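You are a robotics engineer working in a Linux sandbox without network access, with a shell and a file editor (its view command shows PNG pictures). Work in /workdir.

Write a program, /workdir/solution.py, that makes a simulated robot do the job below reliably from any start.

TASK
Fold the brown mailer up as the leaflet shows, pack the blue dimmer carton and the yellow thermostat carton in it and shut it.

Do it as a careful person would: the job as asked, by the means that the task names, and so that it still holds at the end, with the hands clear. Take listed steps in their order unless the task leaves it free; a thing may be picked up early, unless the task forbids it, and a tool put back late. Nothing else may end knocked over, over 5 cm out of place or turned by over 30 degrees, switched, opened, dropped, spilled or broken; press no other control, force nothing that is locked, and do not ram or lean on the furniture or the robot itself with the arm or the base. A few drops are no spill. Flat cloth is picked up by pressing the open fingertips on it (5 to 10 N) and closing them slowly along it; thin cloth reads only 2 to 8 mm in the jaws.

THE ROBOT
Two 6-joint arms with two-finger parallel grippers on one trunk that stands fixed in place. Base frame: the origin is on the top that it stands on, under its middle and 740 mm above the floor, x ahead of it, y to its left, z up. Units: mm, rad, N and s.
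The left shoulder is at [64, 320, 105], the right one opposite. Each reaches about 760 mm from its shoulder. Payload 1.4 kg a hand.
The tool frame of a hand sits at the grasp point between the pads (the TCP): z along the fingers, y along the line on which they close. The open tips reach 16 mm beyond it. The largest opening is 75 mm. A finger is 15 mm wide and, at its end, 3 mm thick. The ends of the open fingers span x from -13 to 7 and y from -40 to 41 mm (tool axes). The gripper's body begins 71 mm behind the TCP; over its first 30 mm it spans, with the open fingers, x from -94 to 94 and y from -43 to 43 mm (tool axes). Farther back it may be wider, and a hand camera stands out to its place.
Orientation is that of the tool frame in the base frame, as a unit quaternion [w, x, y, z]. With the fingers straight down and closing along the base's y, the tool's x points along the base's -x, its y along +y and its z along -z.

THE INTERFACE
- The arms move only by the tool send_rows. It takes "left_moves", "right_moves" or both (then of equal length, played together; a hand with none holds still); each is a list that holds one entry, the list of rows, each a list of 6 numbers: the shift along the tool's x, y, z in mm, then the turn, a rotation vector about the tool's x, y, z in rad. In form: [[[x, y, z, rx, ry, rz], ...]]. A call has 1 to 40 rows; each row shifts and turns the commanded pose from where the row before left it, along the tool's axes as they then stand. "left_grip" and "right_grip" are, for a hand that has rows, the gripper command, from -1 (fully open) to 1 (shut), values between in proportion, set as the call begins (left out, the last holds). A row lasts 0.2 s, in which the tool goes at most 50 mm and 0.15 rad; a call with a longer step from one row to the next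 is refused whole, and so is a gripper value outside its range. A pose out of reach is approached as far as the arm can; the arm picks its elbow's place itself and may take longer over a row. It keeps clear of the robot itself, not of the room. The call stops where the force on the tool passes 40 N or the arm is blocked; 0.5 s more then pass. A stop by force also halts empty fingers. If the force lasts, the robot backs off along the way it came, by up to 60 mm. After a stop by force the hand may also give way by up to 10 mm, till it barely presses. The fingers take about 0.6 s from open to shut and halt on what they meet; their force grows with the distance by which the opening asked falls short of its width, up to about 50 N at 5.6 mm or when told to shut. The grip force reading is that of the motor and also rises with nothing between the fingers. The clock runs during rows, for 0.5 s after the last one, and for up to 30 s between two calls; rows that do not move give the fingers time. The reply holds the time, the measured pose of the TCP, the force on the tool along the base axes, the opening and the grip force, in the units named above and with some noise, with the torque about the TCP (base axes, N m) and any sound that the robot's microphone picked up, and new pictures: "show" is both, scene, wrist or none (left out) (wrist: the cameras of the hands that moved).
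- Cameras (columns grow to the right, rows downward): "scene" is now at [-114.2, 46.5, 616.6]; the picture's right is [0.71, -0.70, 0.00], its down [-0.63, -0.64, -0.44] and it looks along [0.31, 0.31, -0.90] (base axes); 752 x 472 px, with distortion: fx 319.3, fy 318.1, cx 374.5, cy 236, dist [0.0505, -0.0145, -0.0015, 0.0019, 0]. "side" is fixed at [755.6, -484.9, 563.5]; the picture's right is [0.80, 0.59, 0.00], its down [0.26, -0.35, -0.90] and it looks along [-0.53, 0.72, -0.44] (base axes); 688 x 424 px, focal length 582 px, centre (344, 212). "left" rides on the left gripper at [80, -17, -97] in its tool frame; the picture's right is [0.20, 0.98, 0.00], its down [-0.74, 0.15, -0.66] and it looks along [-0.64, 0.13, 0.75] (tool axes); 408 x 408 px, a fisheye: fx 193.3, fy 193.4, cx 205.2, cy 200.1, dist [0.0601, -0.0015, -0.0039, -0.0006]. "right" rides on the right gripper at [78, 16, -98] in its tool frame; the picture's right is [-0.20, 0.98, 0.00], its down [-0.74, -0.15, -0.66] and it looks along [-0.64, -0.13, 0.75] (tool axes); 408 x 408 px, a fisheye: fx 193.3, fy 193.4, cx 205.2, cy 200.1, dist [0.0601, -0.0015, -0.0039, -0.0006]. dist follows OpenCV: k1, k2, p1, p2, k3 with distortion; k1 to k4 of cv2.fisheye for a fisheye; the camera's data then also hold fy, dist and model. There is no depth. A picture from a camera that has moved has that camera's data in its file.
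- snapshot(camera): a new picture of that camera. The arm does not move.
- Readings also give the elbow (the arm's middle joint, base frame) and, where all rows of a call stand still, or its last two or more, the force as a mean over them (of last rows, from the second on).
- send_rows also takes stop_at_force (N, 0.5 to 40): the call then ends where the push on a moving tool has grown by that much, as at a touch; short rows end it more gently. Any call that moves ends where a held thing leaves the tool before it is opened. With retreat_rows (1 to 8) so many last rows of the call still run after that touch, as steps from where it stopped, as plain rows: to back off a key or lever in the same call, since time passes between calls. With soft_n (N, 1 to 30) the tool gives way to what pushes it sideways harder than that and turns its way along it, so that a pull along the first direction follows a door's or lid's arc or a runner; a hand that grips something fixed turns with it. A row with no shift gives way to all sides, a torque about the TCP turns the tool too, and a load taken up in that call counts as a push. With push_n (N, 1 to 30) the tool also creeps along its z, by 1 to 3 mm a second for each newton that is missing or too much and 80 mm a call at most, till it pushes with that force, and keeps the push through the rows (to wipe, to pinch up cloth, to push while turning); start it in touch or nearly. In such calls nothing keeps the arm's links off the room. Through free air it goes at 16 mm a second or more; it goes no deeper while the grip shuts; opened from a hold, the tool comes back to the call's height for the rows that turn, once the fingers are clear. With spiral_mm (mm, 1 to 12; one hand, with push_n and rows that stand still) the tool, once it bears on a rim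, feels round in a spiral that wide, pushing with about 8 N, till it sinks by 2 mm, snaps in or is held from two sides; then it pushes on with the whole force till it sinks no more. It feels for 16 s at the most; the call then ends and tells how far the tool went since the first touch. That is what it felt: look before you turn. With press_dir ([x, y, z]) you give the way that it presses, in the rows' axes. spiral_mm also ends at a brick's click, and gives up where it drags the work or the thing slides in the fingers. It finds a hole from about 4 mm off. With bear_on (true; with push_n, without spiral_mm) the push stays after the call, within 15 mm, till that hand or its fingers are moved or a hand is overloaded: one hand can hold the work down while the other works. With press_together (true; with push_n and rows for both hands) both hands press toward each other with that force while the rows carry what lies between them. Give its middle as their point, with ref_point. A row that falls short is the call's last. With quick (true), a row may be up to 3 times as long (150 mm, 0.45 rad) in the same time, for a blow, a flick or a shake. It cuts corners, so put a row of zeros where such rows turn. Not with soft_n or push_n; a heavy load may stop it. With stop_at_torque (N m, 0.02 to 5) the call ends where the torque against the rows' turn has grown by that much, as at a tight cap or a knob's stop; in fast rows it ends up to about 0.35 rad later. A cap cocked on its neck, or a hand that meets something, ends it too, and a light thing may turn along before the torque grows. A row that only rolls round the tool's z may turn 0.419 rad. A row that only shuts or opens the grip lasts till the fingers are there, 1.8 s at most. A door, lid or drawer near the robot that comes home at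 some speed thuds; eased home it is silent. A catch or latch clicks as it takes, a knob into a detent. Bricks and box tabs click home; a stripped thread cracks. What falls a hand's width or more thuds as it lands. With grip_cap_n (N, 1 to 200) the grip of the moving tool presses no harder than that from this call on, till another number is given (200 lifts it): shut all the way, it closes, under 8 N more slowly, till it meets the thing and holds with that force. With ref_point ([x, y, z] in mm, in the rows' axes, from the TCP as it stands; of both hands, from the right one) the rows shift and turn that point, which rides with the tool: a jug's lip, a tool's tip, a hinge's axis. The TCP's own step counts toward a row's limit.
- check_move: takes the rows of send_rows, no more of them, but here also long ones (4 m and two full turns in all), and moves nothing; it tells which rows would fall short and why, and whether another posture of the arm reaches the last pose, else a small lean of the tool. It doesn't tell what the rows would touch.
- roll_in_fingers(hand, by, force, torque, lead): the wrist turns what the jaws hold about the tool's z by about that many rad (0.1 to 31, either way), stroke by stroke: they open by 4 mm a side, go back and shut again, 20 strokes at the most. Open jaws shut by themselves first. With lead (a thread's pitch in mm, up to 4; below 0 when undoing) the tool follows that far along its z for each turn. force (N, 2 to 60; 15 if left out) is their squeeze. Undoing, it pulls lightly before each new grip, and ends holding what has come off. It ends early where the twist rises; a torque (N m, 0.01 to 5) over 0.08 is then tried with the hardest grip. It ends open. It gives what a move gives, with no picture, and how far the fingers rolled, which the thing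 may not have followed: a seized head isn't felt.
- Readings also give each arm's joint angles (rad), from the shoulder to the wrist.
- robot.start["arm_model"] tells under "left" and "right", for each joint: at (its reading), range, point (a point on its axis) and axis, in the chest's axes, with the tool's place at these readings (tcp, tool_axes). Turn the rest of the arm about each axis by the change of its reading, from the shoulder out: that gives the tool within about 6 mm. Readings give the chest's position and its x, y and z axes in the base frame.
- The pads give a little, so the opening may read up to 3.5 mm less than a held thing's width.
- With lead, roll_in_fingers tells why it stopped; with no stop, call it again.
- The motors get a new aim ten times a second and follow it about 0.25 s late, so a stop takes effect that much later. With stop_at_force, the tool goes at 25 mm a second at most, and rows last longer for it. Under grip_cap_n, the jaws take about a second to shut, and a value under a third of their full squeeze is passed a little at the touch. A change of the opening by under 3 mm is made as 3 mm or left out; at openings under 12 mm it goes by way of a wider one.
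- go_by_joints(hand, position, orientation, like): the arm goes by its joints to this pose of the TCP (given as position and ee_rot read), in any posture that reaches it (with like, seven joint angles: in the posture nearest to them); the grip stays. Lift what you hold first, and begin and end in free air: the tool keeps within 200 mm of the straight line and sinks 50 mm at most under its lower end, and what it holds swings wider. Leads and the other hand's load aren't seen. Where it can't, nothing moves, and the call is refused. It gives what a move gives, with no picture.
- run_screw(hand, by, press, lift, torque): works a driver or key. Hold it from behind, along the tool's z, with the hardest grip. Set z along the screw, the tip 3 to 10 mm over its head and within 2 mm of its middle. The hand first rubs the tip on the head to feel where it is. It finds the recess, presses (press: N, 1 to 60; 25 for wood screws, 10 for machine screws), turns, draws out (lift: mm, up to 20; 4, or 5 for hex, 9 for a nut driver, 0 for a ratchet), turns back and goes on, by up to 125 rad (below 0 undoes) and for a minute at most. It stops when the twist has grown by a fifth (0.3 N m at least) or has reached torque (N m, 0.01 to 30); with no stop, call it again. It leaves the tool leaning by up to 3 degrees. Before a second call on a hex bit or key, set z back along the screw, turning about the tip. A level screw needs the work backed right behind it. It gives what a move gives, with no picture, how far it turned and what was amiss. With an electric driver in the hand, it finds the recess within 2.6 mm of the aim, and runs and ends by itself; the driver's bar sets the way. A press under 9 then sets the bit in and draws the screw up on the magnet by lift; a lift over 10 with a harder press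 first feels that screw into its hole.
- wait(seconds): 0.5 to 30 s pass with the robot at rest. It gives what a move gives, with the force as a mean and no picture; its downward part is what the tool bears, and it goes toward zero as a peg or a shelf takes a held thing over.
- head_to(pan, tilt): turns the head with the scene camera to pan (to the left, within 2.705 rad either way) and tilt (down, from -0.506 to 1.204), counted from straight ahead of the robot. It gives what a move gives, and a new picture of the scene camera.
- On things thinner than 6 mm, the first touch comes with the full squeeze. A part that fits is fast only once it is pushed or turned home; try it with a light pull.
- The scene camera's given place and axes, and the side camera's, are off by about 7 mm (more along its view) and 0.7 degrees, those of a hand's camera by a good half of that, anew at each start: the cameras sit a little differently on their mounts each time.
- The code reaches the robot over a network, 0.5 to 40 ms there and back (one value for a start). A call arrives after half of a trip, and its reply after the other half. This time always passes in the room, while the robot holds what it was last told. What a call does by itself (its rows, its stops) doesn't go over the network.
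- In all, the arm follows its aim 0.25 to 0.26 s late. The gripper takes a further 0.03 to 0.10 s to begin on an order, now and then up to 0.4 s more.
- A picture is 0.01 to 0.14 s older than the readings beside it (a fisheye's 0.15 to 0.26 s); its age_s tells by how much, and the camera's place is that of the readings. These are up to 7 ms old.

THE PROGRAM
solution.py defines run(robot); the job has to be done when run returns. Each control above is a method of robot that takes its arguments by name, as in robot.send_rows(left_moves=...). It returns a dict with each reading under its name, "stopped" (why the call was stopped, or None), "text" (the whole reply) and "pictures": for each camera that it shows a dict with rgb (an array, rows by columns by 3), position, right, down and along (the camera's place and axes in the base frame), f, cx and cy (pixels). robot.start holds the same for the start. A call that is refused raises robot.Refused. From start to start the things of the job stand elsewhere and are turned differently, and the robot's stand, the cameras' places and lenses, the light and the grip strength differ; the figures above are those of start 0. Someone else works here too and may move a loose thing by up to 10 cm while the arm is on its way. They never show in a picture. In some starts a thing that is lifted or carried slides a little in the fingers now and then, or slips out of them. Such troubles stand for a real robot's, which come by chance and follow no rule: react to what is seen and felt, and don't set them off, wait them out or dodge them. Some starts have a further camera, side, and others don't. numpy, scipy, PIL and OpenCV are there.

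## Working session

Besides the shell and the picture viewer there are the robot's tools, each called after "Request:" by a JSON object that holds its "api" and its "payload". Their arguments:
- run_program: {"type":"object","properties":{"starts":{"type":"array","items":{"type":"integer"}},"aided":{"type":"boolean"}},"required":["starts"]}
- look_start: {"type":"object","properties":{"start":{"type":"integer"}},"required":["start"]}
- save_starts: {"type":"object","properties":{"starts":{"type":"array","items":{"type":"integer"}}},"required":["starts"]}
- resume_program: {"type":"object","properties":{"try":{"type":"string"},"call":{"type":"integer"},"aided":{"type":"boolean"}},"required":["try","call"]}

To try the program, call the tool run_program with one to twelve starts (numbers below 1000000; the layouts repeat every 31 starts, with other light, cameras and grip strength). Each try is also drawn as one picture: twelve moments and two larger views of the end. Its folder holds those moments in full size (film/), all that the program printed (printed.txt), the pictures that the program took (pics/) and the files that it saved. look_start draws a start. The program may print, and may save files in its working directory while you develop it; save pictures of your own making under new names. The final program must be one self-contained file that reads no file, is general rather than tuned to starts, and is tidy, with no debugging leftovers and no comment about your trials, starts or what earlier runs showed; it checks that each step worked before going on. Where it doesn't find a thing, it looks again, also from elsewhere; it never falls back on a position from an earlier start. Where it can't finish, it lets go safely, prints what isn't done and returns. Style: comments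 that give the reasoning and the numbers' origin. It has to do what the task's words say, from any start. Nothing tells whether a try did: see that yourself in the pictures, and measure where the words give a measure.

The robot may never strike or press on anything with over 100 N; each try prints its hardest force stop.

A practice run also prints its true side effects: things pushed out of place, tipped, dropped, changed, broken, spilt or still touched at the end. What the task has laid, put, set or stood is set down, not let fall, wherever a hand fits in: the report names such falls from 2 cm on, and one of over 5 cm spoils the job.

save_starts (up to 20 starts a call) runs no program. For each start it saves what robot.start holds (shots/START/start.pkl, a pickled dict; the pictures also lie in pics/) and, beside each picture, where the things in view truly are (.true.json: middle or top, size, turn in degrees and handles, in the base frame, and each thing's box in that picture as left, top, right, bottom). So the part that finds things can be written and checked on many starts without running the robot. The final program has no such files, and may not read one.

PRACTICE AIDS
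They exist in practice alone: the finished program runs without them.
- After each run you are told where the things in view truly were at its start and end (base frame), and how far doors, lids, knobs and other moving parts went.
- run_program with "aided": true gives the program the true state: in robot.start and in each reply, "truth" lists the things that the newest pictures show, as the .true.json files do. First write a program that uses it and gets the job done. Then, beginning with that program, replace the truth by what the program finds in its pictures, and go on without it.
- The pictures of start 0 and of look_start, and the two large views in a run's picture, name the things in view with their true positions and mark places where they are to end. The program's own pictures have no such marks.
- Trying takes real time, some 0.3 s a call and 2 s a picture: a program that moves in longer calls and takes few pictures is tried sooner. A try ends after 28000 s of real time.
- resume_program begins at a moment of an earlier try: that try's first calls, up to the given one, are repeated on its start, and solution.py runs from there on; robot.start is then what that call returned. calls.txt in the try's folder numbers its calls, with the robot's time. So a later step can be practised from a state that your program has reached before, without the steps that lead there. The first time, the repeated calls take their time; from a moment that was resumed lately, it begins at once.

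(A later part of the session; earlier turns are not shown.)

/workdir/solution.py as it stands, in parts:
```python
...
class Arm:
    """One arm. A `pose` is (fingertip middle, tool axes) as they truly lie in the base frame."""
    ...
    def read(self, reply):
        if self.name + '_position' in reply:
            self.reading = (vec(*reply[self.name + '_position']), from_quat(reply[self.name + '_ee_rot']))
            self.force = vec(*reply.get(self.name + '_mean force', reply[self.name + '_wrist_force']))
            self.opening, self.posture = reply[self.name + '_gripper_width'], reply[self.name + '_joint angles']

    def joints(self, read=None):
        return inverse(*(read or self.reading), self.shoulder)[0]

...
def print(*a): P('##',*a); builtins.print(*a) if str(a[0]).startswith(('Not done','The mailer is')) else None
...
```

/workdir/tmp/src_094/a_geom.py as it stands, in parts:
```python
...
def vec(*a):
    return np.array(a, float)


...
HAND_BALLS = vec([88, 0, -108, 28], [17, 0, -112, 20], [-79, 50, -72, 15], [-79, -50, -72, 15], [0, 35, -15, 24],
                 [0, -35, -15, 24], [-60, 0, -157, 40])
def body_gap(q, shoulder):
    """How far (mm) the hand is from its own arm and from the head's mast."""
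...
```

View /workdir/runs/094_start77/film.png

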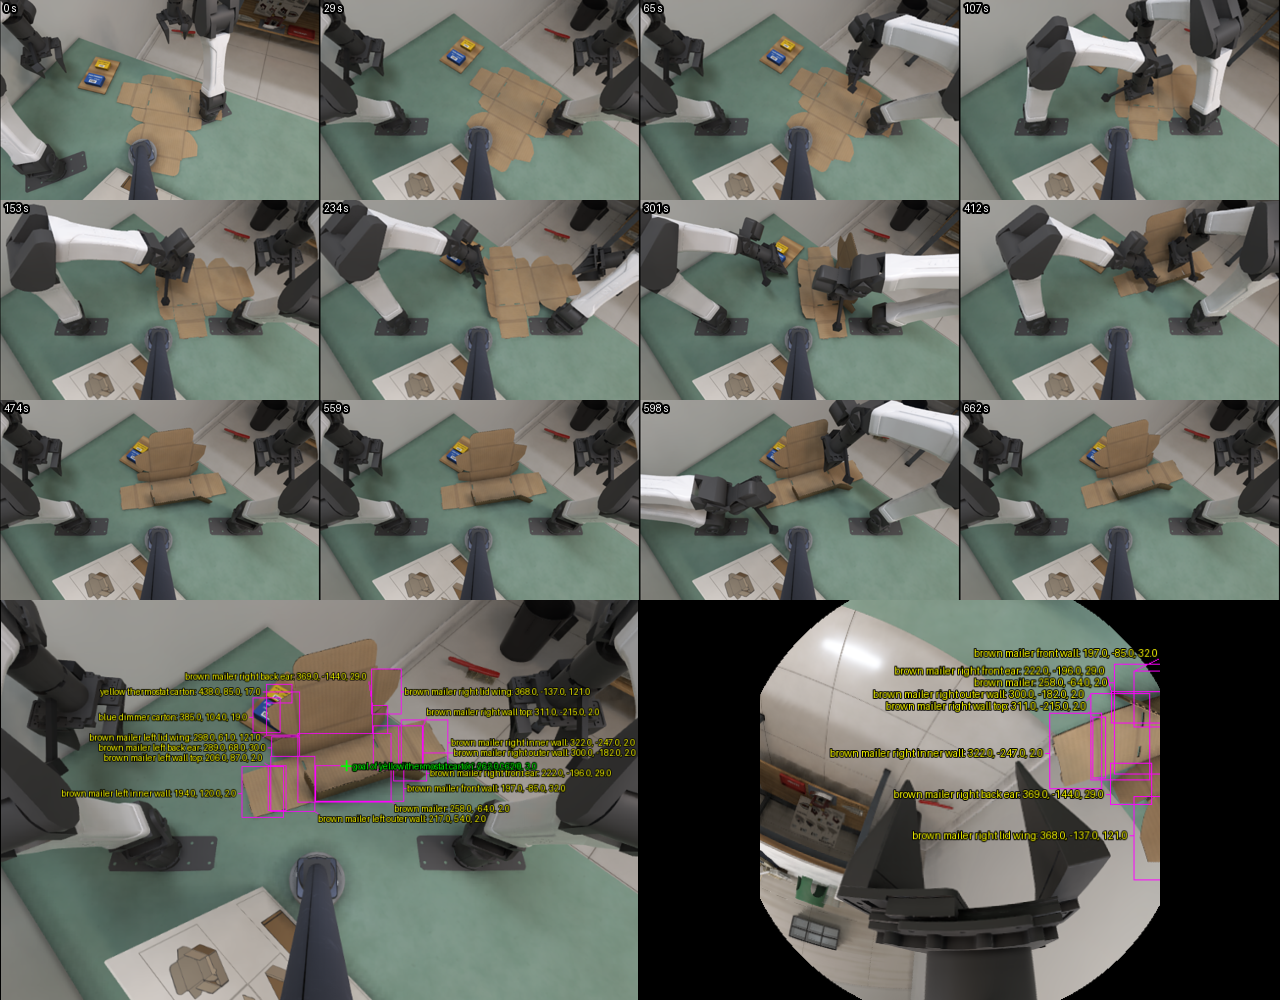

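View /workdir/runs/094_start84/film.png

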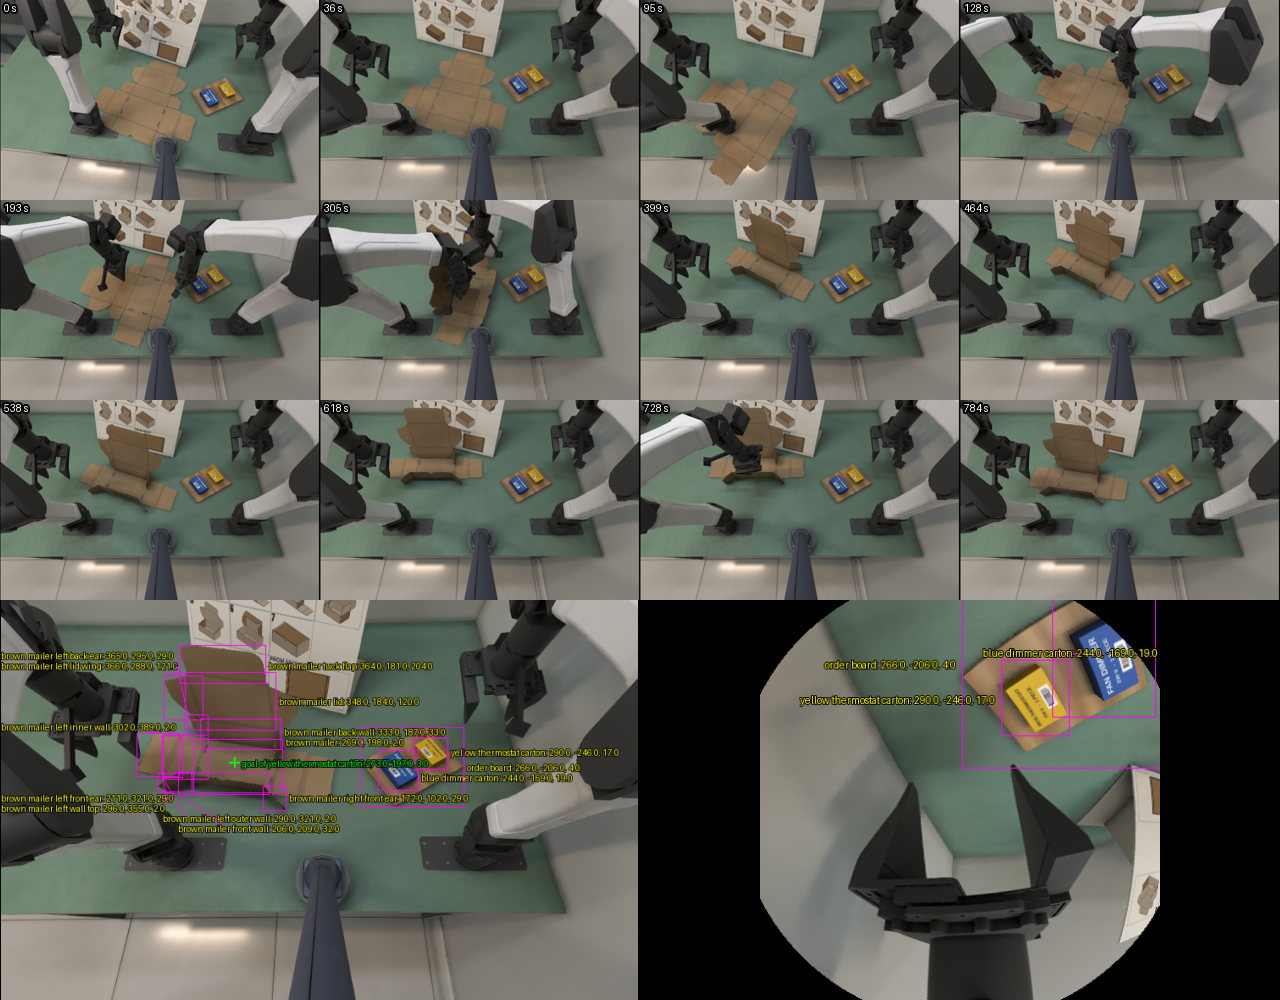

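```bash
cd /workdir && sed -n '/^HAND_BALLS/,/^def arm_balls/p' src/a_geom.py; grep -n "def body_gap" -A14 src/a_geom.py; cat > tmp/t12.py <<'EOF'
# refusals against the body: where the hand's balls are, from the shoulder
import sys,pickle,os,glob; sys.path.insert(0,'/workdir'); os.chdir('/workdir/tmp')
from solution import *
import builtins; print=builtins.print
np.set_printoptions(precision=0)
st=pickle.load(open('../shots/0/start.pkl','rb')); A={n:Arm(n,st) for n in('left','right')}
for d in sorted(glob.glob(f'../runs/0[89]*_*')):
    if not os.path.exists(d+'/log.pkl'): continue
    try: L=pickle.load(open(d+'/log.pkl','rb'))
    except Exception: continue
    seen=[]
    for e0 in L[1:]:
        for a in A.values(): a.read(e0['reply'])
        t=e0['reply']['text']
        if "robot's body" not in t: continue
        n='left' if 'left hand out of reach' in t else 'right'; a=A[n]; q=a.joints(); p,R=a.reading
        if any(np.linalg.norm(p-s)<8 for s in seen): continue
        seen.append(p); B=HAND_BALLS[:,:3]@R.T+p; m=vec(1,-a.side,1)
        print(d[8:],e0['n'],n[0],t.split('short by')[1][:8],f'gap {body_gap(q,a.shoulder):.0f} tcp',p*m,'balls',*[(b*m) for b in B], 'q',(q*57.3).round())
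EOF
python3 tmp/t12.py | cut -c1-250; head -60 dev/coll.py
```

```text
HAND_BALLS = vec([88, 0, -108, 28], [17, 0, -112, 20], [-79, 50, -72, 15], [-79, -50, -72, 15], [0, 35, -15, 24],
                 [0, -35, -15, 24], [-60, 0, -157, 40])


def body_gap(q, shoulder):
    """How far (mm) the hand is from its own arm and from the head's mast."""
    p, R = forward(q, shoulder)
    balls, out = HAND_BALLS[:, :3] @ R.T + p, vec(np.cos(q[0]), np.sin(q[0]), 0)
    pivot = shoulder + 20 * out
    elbow = pivot + 264 * (np.sin(q[1]) * out + np.cos(q[1]) * UP)
    rods = ((shoulder - 105 * UP, pivot, 58), (pivot, elbow, 45), (vec(25, 0, 0), vec(-181, 0, 612), 50))
    return min((to_segment(balls, a, b) - HAND_BALLS[:, 3]).min() - radius for a, b, radius in rods)


def arm_balls(q, shoulder, opening):
122:def body_gap(q, shoulder):
123-    """How far (mm) the hand is from its own arm and from the head's mast."""
124-    p, R = forward(q, shoulder)
125-    balls, out = HAND_BALLS[:, :3] @ R.T + p, vec(np.cos(q[0]), np.sin(q[0]), 0)
126-    pivot = shoulder + 20 * out
127-    elbow = pivot + 264 * (np.sin(q[1]) * out + np.cos(q[1]) * UP)
128-    rods = ((shoulder - 105 * UP, pivot, 58), (pivot, elbow, 45), (vec(25, 0, 0), vec(-181, 0, 612), 50))
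129-    return min((to_segment(balls, a, b) - HAND_BALLS[:, 3]).min() - radius for a, b, radius in rods)
130-
131-
132-def arm_balls(q, shoulder, opening):
133-    """Balls (x, y, z, radius) that wrap the whole arm: fingers, the plate that they run on, motor, camera, links."""
134-    p, R = forward(q, shoulder)
135-    w, camera = opening / 2, -17 * np.sign(shoulder[1])
136-    half = vec([0, w + 1, 9, 7], [-7, w + 3, -8, 12], [-14, w + 5, -32, 18], [-10, w + 8, -56, 18], [-48, w + 5, -50, 16],
080_start0 46 r  7.0 mm  gap 4 tcp [119.  26.  47.] balls [199.  66. 154.] [130.  50. 157.] [ 27.  68. 107.] [ 50. -28. 126.] [110.  62.  55.] [126.  -5.  68.] [ 52.  40. 200.] q [ 88.  -3. 127.  46.   3. -78.]
084_start11 156 r  9.0 mm  gap -0 tcp [202. 167.  43.] balls [ 70. 206.  67.] [125. 214. 112.] [214. 160. 160.] [234. 250. 121.] [186. 142.  68.] [200. 205.  40.] [161. 240. 189.] q [ 35. -58. 163.  29.  -2.  32.]
084_start3 25 r  10.0 mm gap 17 tcp [ 92. 152.  73.] balls [166. 214. 173.] [103. 183. 181.] [ -4. 174. 138.] [ 42.  88. 158.] [ 75. 186.  80.] [107. 125.  94.] [ 33. 157. 230.] q [ 95. -35. 141.  62.   3. -57.]
084_start4 25 r  4.0 mm  gap 14 tcp [116. 163.  68.] balls [188. 220. 174.] [123. 190. 178.] [ 18. 185. 131.] [ 62.  97. 149.] [100. 197.  77.] [130. 135.  90.] [ 51. 164. 223.] q [ 88. -36. 143.  64.   4. -66.]
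084_start8 124 l  7.0 mm  gap -4 tcp [206. 176.  36.] balls [ 75. 212.  67.] [131. 221. 109.] [240. 259. 113.] [225. 169. 153.] [203. 213.  33.] [192. 150.  62.] [171. 247. 184.] q [-29. -55. 163.  29.   6. -29.]
088_start8 138 l  6.0 mm  gap -2 tcp [202. 174.  37.] balls [ 70. 209.  67.] [126. 218. 109.] [235. 257. 114.] [220. 167. 153.] [198. 212.  34.] [188. 149.  62.] [165. 245. 185.] q [-31. -56. 163.  30.   4. -32.]
091_start14 29 r  5.0 mm  gap 68 tcp [  94. -158.   28.] balls [149. -60. 110.] [ 105. -111.  131.] [   6. -165.  107.] [  84. -225.  125.] [  67. -133.   36.] [ 121. -175.   49.] [  58. -155.  192.] q [ 89.  35.  81.  46.  -1. -39.]
091_start39 139 l  6.0 mm  gap 9 tcp [199. 160.  30.] balls [ 68. 197.  62.] [125. 205. 104.] [234. 242. 108.] [218. 152. 147.] [196. 198.  28.] [185. 135.  55.] [164. 230. 180.] q [-38. -53. 164.  27.  -1. -36.]
091_start46 61 r  4.0 mm  gap 5 tcp [240. 183.  80.] balls [104. 208.  61.] [142. 223. 120.] [217. 180. 196.] [239. 271. 159.] [221. 157. 100.] [236. 221.  75.] [149. 255. 203.] q [ 32. -71. 166.  23.   5.  27.]
094_start70 139 l  11.0 mm gap 7 tcp [219. 163.  32.] balls [ 89. 202.  63.] [146. 210. 105.] [255. 246. 109.] [238. 156. 149.] [217. 201.  30.] [205. 138.  57.] [185. 235. 180.] q [-30. -47. 163.  22.   6. -29.]
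094_start77 70 r  4.0 mm  gap 4 tcp [224. 188.  83.] balls [ 86. 202.  64.] [122. 220. 122.] [201. 185. 199.] [216. 276. 161.] [206. 161. 104.] [217. 225.  77.] [128. 254. 205.] q [ 42. -77. 165.  32.  18.  35.]
094_start84 140 l  6.0 mm  gap 53 tcp [146. 126.  18.] balls [ 15. 157.  54.] [ 69. 146.  98.] [179. 172. 121.] [157.  75. 123.] [145. 162.  29.] [130.  94.  31.] [105. 139. 180.] q [-80. -26. 152.  38. -32. -63.]
094_start84 216 l  18.0 mm gap 20 tcp [194. 344.  43.] balls [ 77. 417.  65.] [134. 414. 108.] [249. 422. 112.] [209. 343. 160.] [202. 381.  36.] [174. 326.  69.] [178. 436. 182.] q [ 55.  -9. 140.  70.  44.  80.]
094_start84 257 l  13.0 mm gap 10 tcp [233. 373.  43.] balls [ 99. 403.  65.] [153. 419. 109.] [259. 464. 113.] [247. 377. 160.] [228. 410.  37.] [220. 349.  70.] [187. 454. 183.] q [ 55. -12. 142.  52.  48.  53.]
094_start84 259 l  17.0 mm gap 9 tcp [235. 360.  42.] balls [103. 399.  65.] [158. 412. 108.] [267. 450. 112.] [250. 364. 159.] [233. 398.  36.] [221. 337.  69.] [195. 445. 182.] q [ 51. -12. 142.  53.  48.  53.]
094_start84 302 l  10.0 mm gap 20 tcp [176. 375.  43.] balls [ 48. 426.  65.] [104. 433. 108.] [216. 461. 113.] [190. 377. 160.] [177. 412.  36.] [159. 353.  69.] [144. 463. 182.] q [ 68.  -7. 139.  72.  43.  84.]
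# rough collision model of the hand and arm (dev only): spheres (x,y,z,r) in tool axes
import numpy as np
def hand_spheres(w):
    S=[]
    for z in np.arange(14,-72,-5.):
        t=np.interp(z,[-60,-48,-12,16],[26,21.6,6.6,2]); x0=np.interp(z,[-71,-55,-45,-24,0,6,16],[-80,-70,-55,-35,-18,-13,-4]); r=t/2
        for x in np.linspace(x0+r,6-r,max(2,int((6-x0)/max(5,r*1.3)))):
            for s in(1,-1): S.append((x,s*(w/2+r),z,r))
    nf=len(S)
    for x in np.arange(-80,-5,18.):
        for y in(-30,-10,10,30): S.append((x,y,-85,14))
    for z in np.arange(-110,-170,-15.): S.append((-44,0,z,31))
    for u in np.linspace(0,1,9): S.append((-15+95*u,0,-135+22*u,10))
    for y in(-16,0,16): S.append((80,y,-108,16))
    return np.array(S),nf
```

```bash
cd /workdir && python3 tmp/lg.py 094_start64 82 137 | grep -v "^[0-9]* t[0-9]* [a-z]* *|  *$" | cut -c1-200
```

```text
82 t176 head | l -53,177,44 e1,1,-4 F0,0,-1 w0 | r 202,-21,45 e1,0,-4 F1,0,-0 w0 | M=207,-4,-27  
83 t179  | l 22,95,50 e0,3,1 F-2,1,-1 w0 |   
84 t182  | r 56,-151,45 e1,0,-2 F2,1,0 w0 |   
86 t184  | l 24,94,15 e2,1,3 F0,1,2 w0 |   
87 t187  | l 21,94,2 e34,-10,40 F1,5,25 w0 |   
88 t188  | r 57,-109,30 e2,-1,-1 F0,-2,-0 w56 |   
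89 t189  | r 56,-107,13 e2,0,0 F1,-3,2 w56 |   
90 t191  | r 56,-107,7 e2,0,11 F3,-1,13 w56 |   
91 t195  | r 56,-92,7 e-16,-69,-27 F0,-7,4 w57 g4 |   
92 t197  | r 67,7,136 e1,-1,-0 F0,-2,-1 w56 | fw=-1  
93 t200  | r 54,-145,31 e0,-1,0 F1,1,1 w56 |   
94 t202  | r 52,-110,13 e-2,-2,-1 F0,-2,-1 w56 | lfe=-1  
95 t203  | r 53,-107,6 e-1,1,10 F0,-1,11 w56 |   
96 t208  | r 54,-92,7 e-18,-73,-31 F0,-10,2 w57 g5 | bw=1 fw=0  
97 t210  | r 69,11,136 e1,-7,-3 F-1,-2,-1 w56 | M=208,-3,-26 tilt13 bw=13 row=1 fw=38  
98 t214  | r 46,-144,33 e0,-1,2 F-1,-3,-2 w56 | M=209,-7,-25 bw=1 lfe=-6 fw=28  
99 t215  | r 44,-136,27 e-2,-1,1 F0,-3,0 w0 |   
100 t216  | r 44,-135,12 e-2,1,3 F2,0,0 w0 | fw=27  
101 t217  | r 45,-135,1 e-2,1,10 F0,-1,10 w0 |   
102 t222  | r 48,-111,9 e-22,-63,-23 F-1,-13,7 w0 | bw=0 lfe=-4 fw=38  
103 t224  | r 64,-13,134 e0,0,-0 F-1,-4,-4 w0 | M=210,-8,-25 bw=1 fw=37  
104 t227  | r 45,-143,27 e0,0,1 F-1,1,0 w0 | lfe=-6  
105 t228  | fw=36  
106 t230  | r 45,-143,27 e-1,0,0 F0,0,-1 w20 |   
107 t232  | r 42,-150,91 e0,1,-0 F-1,-1,-1 w20 |   
108 t233  | l 23,94,6 e3,0,3 F-2,0,3 w0 |   
109 t235  | l 24,86,9 e4,-3,7 F-1,0,3 w20 | M=213,-5,-24 row=0  
110 t236  | l 12,104,63 e-2,0,-2 F-1,-1,-2 w20 |   
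114 t255  | l 24,95,49 e1,3,-0 F6,-2,2 w0 |   
115 t259  | r 53,-118,80 e0,1,2 F0,-1,1 w50 |   
117 t261  | l 26,95,14 e3,3,2 F-1,0,2 w0 |   
118 t264  | l 23,94,2 e35,-12,40 F-1,4,25 w0 |   
119 t265  | r 52,-115,89 e-1,1,-0 F0,-1,-3 w50 |   
120 t266  | r 52,-115,39 e-1,0,2 F-2,0,2 w72 |   
121 t268  | r 53,-88,31 e0,2,2 F2,0,-4 w50 |   
122 t269  | r 51,-69,38 e-2,-1,-0 F0,-1,-0 w50 |   
123 t270  | r 52,-80,23 e-2,2,4 F-3,3,1 w2 g60 | M=213,-5,-24 tilt3 bw=3 lfe=-9 fw=34  
124 t276  | l 22,93,3 e37,-19,41 F0,4,23 w0 | r 51,-81,15 e5,13,19 F-3,-5,11 w2 g60 | M=211,-11,-25 l=1 bw=0 lfe=-4 row=1 fw=41  
125 t280  | l -2,318,110 e-1,1,0 F-2,-3,-0 w0 |   
126 t281  | r 51,-77,18 e12,43,37 F1,-3,10 w2 g60 | M=212,-8,-25 l=0 lfe=-7 fw=55  
127 t282  | l -11,294,91 e-1,4,1 F-2,-1,0 w0 |   
128 t284  | l -5,291,41 e1,2,2 F1,0,1 w72 | M=212,-8,-24  
129 t285  | l -6,267,29 e0,3,-1 F2,4,-3 w50 |   
130 t288  | l -6,202,130 e1,3,-1 F1,1,0 w50 |   
131 t289  | l -6,211,120 e1,0,3 F0,-1,1 w0 |   
132 t291  | r 50,-75,23 e0,4,5 F-1,-2,-1 w2 g60 | M=212,-7,-24 lfe=-8  
133 t292  | r 51,-80,22 e0,3,4 F0,-1,-0 w22 | M=213,-2,-24 row=0 fw=39  
134 t294  | r 43,-114,74 e-1,-1,0 F-1,0,-1 w22 | bw=1 fw=36  
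```

View /workdir/runs/094_start64/film.png

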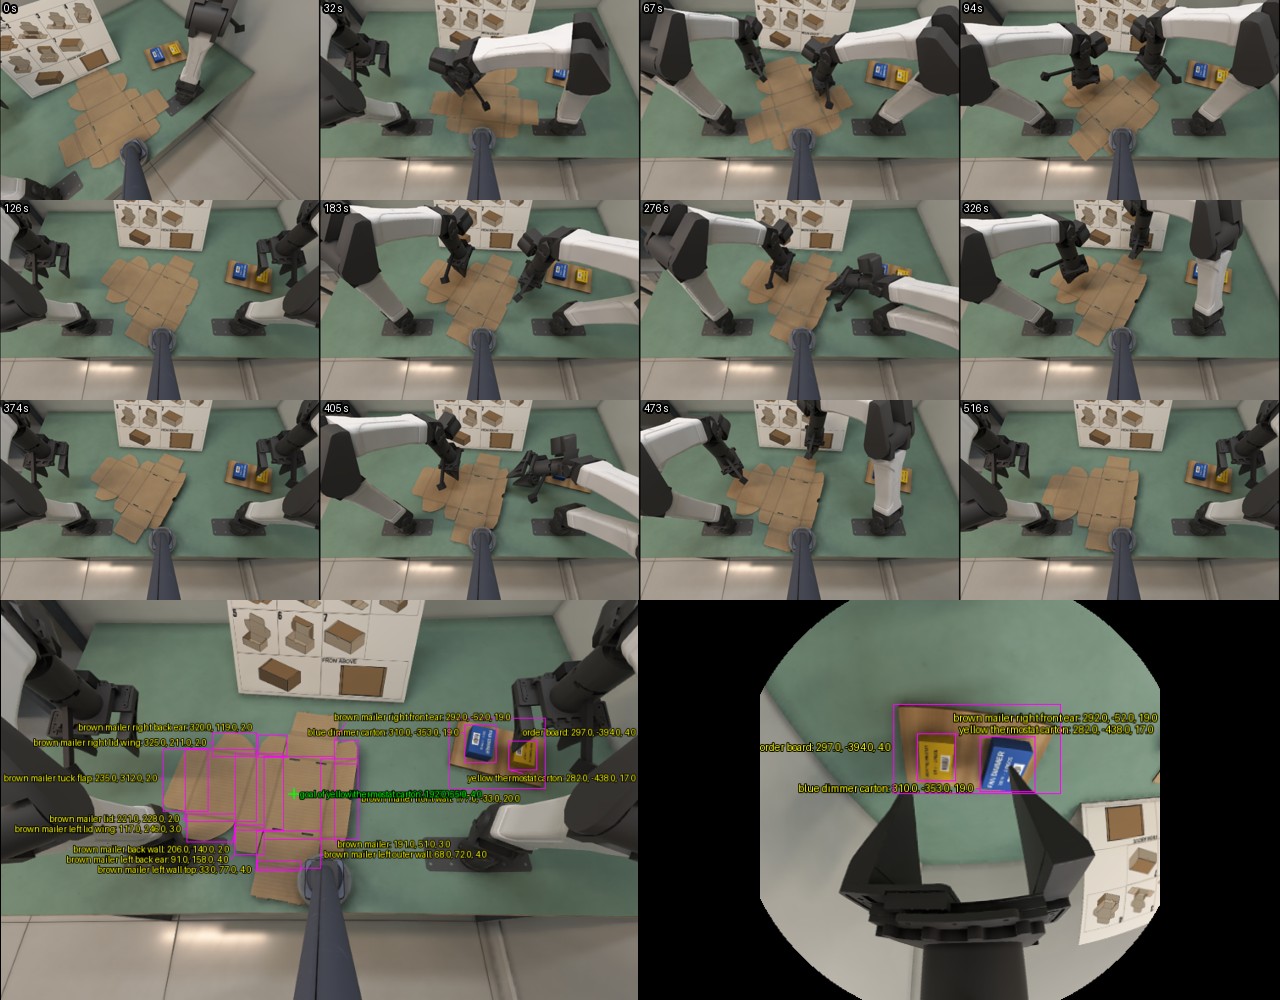

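```bash
cd /workdir && for s in 62 67 70 71 73 76 85 87; do echo "#### $s"; cut -c1-150 runs/094_start$s/out.txt | grep "^##\|#[2-5]\|!!\|right the\|press the front\|TILT\|d0.0[3-9]\|d0.[1-9]" | grep -v "tuck the lid\|plan\|held thing left"; done
```

```text
#### 62
== 279 t652 right the long walls #1
## The mailer is folded, packed and shut.
#### 67
== 283 t645 right the long walls #1
## The mailer is folded, packed and shut.
#### 70
  !! call 139 fold the left ears in: left hand out of reach, approached as far as the arm can: row 4 (row 4: the arm would meet the robot's body; shor
== 296 t667 right the long walls #1
  !! call 441 fold the wings and the tuck: right hand out of reach, approached as far as the arm can: row 1 (row 1: joint 5 at its end (1 is at the sh
  !! call 443 fold the wings and the tuck: right hand out of reach, approached as far as the arm can: row 1 (row 1: joint 5 at its end (1 is at the sh
## a hand fell short of its way
== 450 t987 fold the wings and the tuck #2
#### 71
== 325 t763 right the long walls #1
## The mailer is folded, packed and shut.
#### 73
== 284 t649 right the long walls #1
#### 76
== 256 t587 fold the left ears in #2
== 321 t729 right the long walls #1
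== 513 t1176 fold the wings and the tuck #2
## the fingers missed the wing
== 528 t1216 fold the wings and the tuck #3
## the fingers missed the wing
== 543 t1256 fold the wings and the tuck #4
## the fingers missed the wing
## The mailer is folded, packed and shut.
#### 85
## the hands cannot slide the blank
## the hands cannot slide the blank
## the hands cannot slide the blank
== 273 t654 right the long walls #1
## the blue dimmer carton does not go down
== 386 t901 pack the blue dimmer carton #2
## the blue dimmer carton does not go down
== 405 t947 pack the blue dimmer carton #3
## The mailer is folded, packed and shut.
#### 87
== 270 t623 right the long walls #1
## the blue dimmer carton does not go down
== 402 t917 pack the blue dimmer carton #2
## the blue dimmer carton does not go down
== 421 t964 pack the blue dimmer carton #3
## the yellow thermostat carton does not go down
== 451 t1038 pack the yellow thermostat carton #2
## The mailer is folded, packed and shut.
```

```bash
cd /workdir && python3 tmp/t10.py 094 | cut -c5-160 | grep " [lr]f "; python3 tmp/lb.py 094_start84 22 32 | cut -c1-220; cat src/e_drag.py
```

```text
start62 138 lf w89 e-39: [r49 z25 e-2 w91] [r51 z30 e26 w91] [r53 z40 e54 w93] [r55 z37 e50 w93] [r44 z29 e62 w92] | [r45 z35 e154 w81]
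start62 181 rf w80 e-33: [r46 z29 e3 w88] [r48 z28 e29 w88] [r55 z40 e56 w92] [r54 z38 e53 w92] [r43 z27 e64 w92] | [r50 z35 e148 w79]
start65 140 lf w84 e-15: [r45 z27 e2 w85] [r48 z31 e25 w95] [r40 z31 e31 w94] [r48 z37 e45 w93] [r48 z34 e66 w92] | [r44 z34 e150 w73]
start65 181 rf w71 e-15: [r42 z29 e-1 w82] [r43 z28 e20 w90] [r49 z45 e57 w92] [r45 z38 e51 w92] [r41 z25 e62 w92] | [r46 z33 e153 w74]
start67 139 lf w90 e-38: [r46 z26 e-1 w91] [r48 z28 e26 w91] [r51 z41 e58 w92] [r50 z36 e51 w92] [r38 z27 e66 w92] | [r44 z34 e154 w81]
start67 183 rf w81 e-35: [r46 z31 e1 w86] [r47 z28 e26 w88] [r49 z38 e54 w92] [r41 z31 e71 w92] [r43 z31 e98 w91] | [r45 z34 e152 w77]
start70 141 lf w85 e-10: [r48 z27 e2 w85] [r49 z28 e24 w88] [r53 z41 e58 w88] [r51 z38 e54 w88] [r36 z26 e63 w88] | [r43 z34 e150 w74]
start70 193 rf w69 e-10: [r44 z27 e2 w82] [r42 z28 e17 w92] [r49 z41 e55 w92] [r47 z37 e50 w92] [r35 z27 e64 w92] | [r46 z35 e153 w72]
start71 140 lf w86 e-38: [r43 z30 e1 w88] [r46 z29 e27 w88] [r47 z45 e58 w93] [r47 z37 e51 w93] [r39 z23 e58 w93] | [r43 z35 e153 w81]
start71 227 rf w80 e-32: [r50 z27 e0 w86] [r49 z29 e25 w87] [r51 z41 e54 w92] [r52 z37 e51 w92] [r37 z27 e62 w92] | [r43 z34 e148 w77]
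start73 140 rf w90 e-39: [r48 z26 e-0 w93] [r47 z29 e24 w93] [r48 z39 e52 w93] [r42 z32 e71 w92] [r42 z31 e95 w91] | [r45 z35 e155 w81]
start73 180 lf w80 e-30: [r43 z30 e5 w88] [r48 z29 e29 w88] [r50 z38 e53 w92] [r41 z28 e67 w92] [r48 z35 e71 w92] | [r45 z34 e152 w79]
start76 139 rf w90 e-39: [r47 z28 e-1 w90] [r47 z31 e28 w90] [r49 z38 e53 w93] [r40 z29 e70 w92] [r45 z34 e73 w92] | [r44 z35 e156 w81]
start76 180 lf w80 e-32: [r44 z28 e0 w89] [r44 z29 e28 w89] [r48 z39 e57 w91] [r48 z36 e51 w91] [r37 z26 e67 w91] | [r46 z35 e153 w79]
start77 146 lf w90 e-36: [r55 z26 e10 w90] [r58 z29 e34 w90] [r63 z45 e62 w90] [r61 z38 e55 w90] [r53 z37 e68 w90] | [r51 z42 e144 w78]
start84 172 rf w88 e-37: [r47 z25 e-37 w88] [r46 z29 e-37 w88] [r45 z46 e-37 w88] [r46 z37 e-37 w88] [r38 z41 e-37 w88] | [r39 z32 e-37 w88]
start85 133 lf w90 e-36: [r47 z26 e-0 w91] [r47 z30 e28 w91] [r49 z39 e55 w93] [r49 z35 e49 w93] [r36 z28 e64 w92] | [r45 z34 e154 w81]
start85 175 rf w80 e-31: [r43 z31 e-0 w88] [r44 z29 e28 w89] [r47 z39 e56 w92] [r46 z37 e54 w92] [r36 z25 e65 w92] | [r45 z34 e153 w78]
start87 139 lf w89 e-38: [r44 z26 e-1 w91] [r47 z29 e26 w91] [r50 z42 e56 w93] [r49 z36 e51 w93] [r37 z28 e63 w92] | [r47 z36 e154 w81]
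start87 172 rf w81 e-38: [r46 z29 e-1 w88] [r50 z29 e28 w88] [r53 z39 e56 w92] [r51 z36 e52 w92] [r40 z28 e67 w92] | [r43 z34 e151 w79]
22 head_ t40 | l [229. 397. 125.] cmd[228. 399. 126.] F[ 1.  0. -0.] w75 | r [ 298. -327.  125.] cmd[ 298. -329.  126.] F[2. 0. 1.] w75 M[154. 117.   2.] -105 t0
23 head_ t42 | l [229. 397. 125.] cmd[228. 399. 126.] F[ 1.  0. -0.] w75 | r [ 298. -327.  125.] cmd[ 298. -329.  126.] F[3. 1. 1.] w75 M[154. 117.   2.] -105 t0
24 head_ t44 | l [229. 397. 125.] cmd[228. 399. 126.] F[-1. -1.  1.] w75 | r [ 298. -327.  125.] cmd[ 298. -329.  126.] F[1. 1. 1.] w75 M[154. 117.   2.] -105 t0
25 send_ t62 | l [229. 397. 125.] cmd[228. 399. 126.] F[ 0. -1. -0.] w75 | r [137. -91.  68.] cmd[136. -91.  68.] F[-1. -3. -1.] w0 M[154. 117.   2.] -105 t0
26 send_ t66 | l [393.   1.  67.] cmd[395.  -1.  67.] F[-7.  7. -2.] w0 | r [137. -91.  68.] cmd[136. -91.  68.] F[-1. -1.  0.] w0 M[154. 117.   2.] -105 t0
27 head_ t68 | l [394.   2.  67.] cmd[395.  -1.  67.] F[-1.  1.  0.] w0 | r [137. -91.  68.] cmd[136. -91.  68.] F[-1. -0.  0.] w0 M[154. 117.   2.] -105 t0
28 send_ t69 | l [395.  -0.  33.] cmd[395.  -1.  30.] F[ 1. -0.  1.] w0 | r [136. -91.  32.] cmd[136. -91.  31.] F[1. 0. 3.] w0 M[154. 117.   2.] -105 t0
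29 send_ t71 | l [396.  -0.  20.] cmd[395.  -1.  12.] F[ 2. -0.  3.] w0 | r [137. -91.  20.] cmd[136. -91.  13.] F[1. 1. 5.] w0 M[154. 117.   2.] -105 t0
30 send_ t78 | l [234. 399.  19.] cmd[202. 405.  11.] F[-0.  1. -1.] w0 | r [290. -10.  21.] cmd[338. 139. -18.] F[-1. -2. -0.] w10 STOP stopped in row 34 (right hand): the forc M[ 72. 183.   2.] -31 t0
31 go_by t79 | l [233. 399.  19.] cmd[234. 399.  19.] F[ 0.  0. -1.] w0 | r [291. -10.  21.] cmd[290. -10.  21.] F[4. 5. 1.] w0 M[ 72. 183.   2.] -31 t0
32 send_ t80 | l [233. 399.  19.] cmd[234. 399.  19.] F[ 0. -0.  1.] w0 | r [290. -10.  21.] cmd[290. -10.  21.] F[-0. -1. -1.] w0 M[ 72. 183.   2.] -31 t0


# ------------------------------------------------------------------ sliding the blank

# Places on the blank (mailer axes) where a fingertip can bear, 25 mm or more from its edge.
PRESS_POINTS = ([vec(x, y, 4) for x in (-55, 0, 55) for y in range(-95, 266, 45)]
                + [vec(s * x, y, 4) for s in (1, -1) for x in (110, 150, 195) for y in (-28, 28)]
                + [vec(s * 110, y, 4) for s in (1, -1) for y in (-88, 88)])
PIVOT = vec(0, 35, 0)                    # about the middle of the blank's area
TOP_FRICTION = .55                       # of card on the top, from the force that makes it slide


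def between(a, b, u):
    """The blank's pose at the part `u` of a slide from a to b: it turns evenly about its middle."""
    yaw = a[2] + wrap(b[2] - a[2]) * u
    middle = placed(a, PIVOT) * (1 - u) + placed(b, PIVOT) * u
    return np.r_[(middle - rot_z(yaw) @ PIVOT)[:2], yaw]


def bearing_pose(arm, point, turn):
    """Fingertips on a point; the camera is `turn` from facing the shoulder. Fingers that lean the way they are pushed dig in
    like a vaulter's pole, so they lean only as far as reach demands: beyond 400 mm the arm is soft enough to give way."""
    out = point - arm.shoulder
    azimuth = np.arctan2(out[1], out[0]) / RAD
    return point, tool(np.clip((np.hypot(*out[:2]) - 380) / 5, -turn / 9, 45), azimuth, azimuth + 180 + arm.side * turn)


def plan_strokes(body, room, points, a, b):
    """Ways in which the hands can each follow one of the blank's points from a to b, the best first: their poses, by arm."""
    options = {arm: [] for arm in body.arms}
    for point in points:
        way = np.array([placed(between(a, b, u), point) for u in np.linspace(0, 1, 7)])
        for arm in body.arms:
            if room.support(way) > 20 and np.linalg.norm((way - arm.shoulder)[:, :2], axis=1).min() > 185:
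                for turn in (-45, 0, 45, 90):
                    path = [bearing_pose(arm, p, turn) for p in way]
                    ease = arm.room(path[::3] + [(p + 45 * UP, R) for p, R in path[::6]])
                    if ease > .06:
                        options[arm].append((min(ease, .2), way, path, [arm.balls(arm.solve(pose)[0], 0) for pose in path[::2]]))
    # Far apart, the fingertips turn the blank without slipping; side by side, the arms do not cross.
    pairs = [(min(l[0], r[0]) * 500 + min(np.linalg.norm(l[1][0] - r[1][0]), 300), l, r)
             for l in options[body.left] for r in options[body.right] if (l[1] - r[1])[:, 1].min() > 40]
    for _, l, r in sorted(pairs, key=lambda pair: -pair[0]):
        if np.linalg.norm(l[1][0] - r[1][0]) > 130 and all(gap_between(*balls) > 30 for balls in zip(l[3], r[3])):
            yield {body.left: l[2], body.right: r[2]}


def stroke(body, _, paths, press=7):
    """Bear on the blank with both shut hands and slide it along their paths."""
    above = {arm: (path[0][0] + 45 * UP, path[0][1]) for arm, path in paths.items()}
    gaps = {arm: gap_between(arm.balls(arm.nearest(pose)[0], 0), body.other(arm).balls()) for arm, pose in above.items()}
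    first = max(gaps, key=gaps.get)
    if gaps[first] < 25 and not body.rehearses:            # each stands where the other has to go
        body.travel(body.other(first), parked(body.other(first), 300, 330), 0)
    for arm in (first, body.other(first)):
        body.travel(arm, above[arm], 0)
    body.touch({arm: path[0] for arm, path in paths.items()})
    pulled = {}
    for arm, path in paths.items():
        moves = np.gradient([p for p, _ in path], axis=0)
        pulls = moves / np.maximum(np.linalg.norm(moves, axis=1), 2)[:, None] * TOP_FRICTION
        pulled[arm] = [arm.loaded(pose, (pull - UP) * press) for pose, pull in zip(path, pulls)]
    body.move(pulled, step=18)
    # The sideways strain is let out first, or the fingers would flick the blank as they leave it.
    ends = {arm: body.where(arm, path[-1][0]) for arm, path in paths.items()}
    body.move({arm: [(ends[arm] + z * UP, path[-1][1]) for z in (0, 45)] for arm, path in paths.items()})
```

```bash
cd /workdir; wc -l src/*.py dev/*.py; cat b.sh; ls runs | tail -15
```

```text
   253 src/a_geom.py
   104 src/b2_model.py
   190 src/b3_see.py
   122 src/b4_room.py
   119 src/b_flat.py
   307 src/c_arm.py
    80 src/d_cal.py
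    66 src/e_drag.py
   311 src/f_fold.py
   204 src/g_side.py
    50 src/h_pack.py
   142 src/i_lid.py
   403 src/j_job.py
    18 dev/arm.py
    36 dev/cal0.py
    25 dev/cam.py
    15 dev/coll.py
    84 dev/common.py
    14 dev/e1.py
    27 dev/e2.py
    64 dev/fit0.py
    43 dev/full.py
    54 dev/h0.py
   175 dev/h1.py
    48 dev/harness.py
    24 dev/kin.py
    29 dev/mkres.py
    20 dev/sheet.py
    31 dev/x1.py
    31 dev/x10.py
     9 dev/x11.py
    41 dev/x2.py
     4 dev/x3.py
    20 dev/x3b.py
     4 dev/x4.py
    28 dev/x5.py
    37 dev/x6.py
    17 dev/x7.py
    10 dev/x8.py
    21 dev/x9.py
  3280 total
#!/bin/bash
# b.sh [extra python line] : dev build of the whole job
cd /workdir; cat src/*.py dev/harness.py dev/full.py > solution.py
for a in "$@"; do if [ -f "$a" ]; then cat "$a" >> solution.py; else echo "$a" >> solution.py; fi; done; python3 -m py_compile solution.py
091_start56
092_start42
093_start42
094_start62
094_start64
094_start65
094_start67
094_start70
094_start71
094_start73
094_start76
094_start77
094_start84
094_start85
094_start87
```

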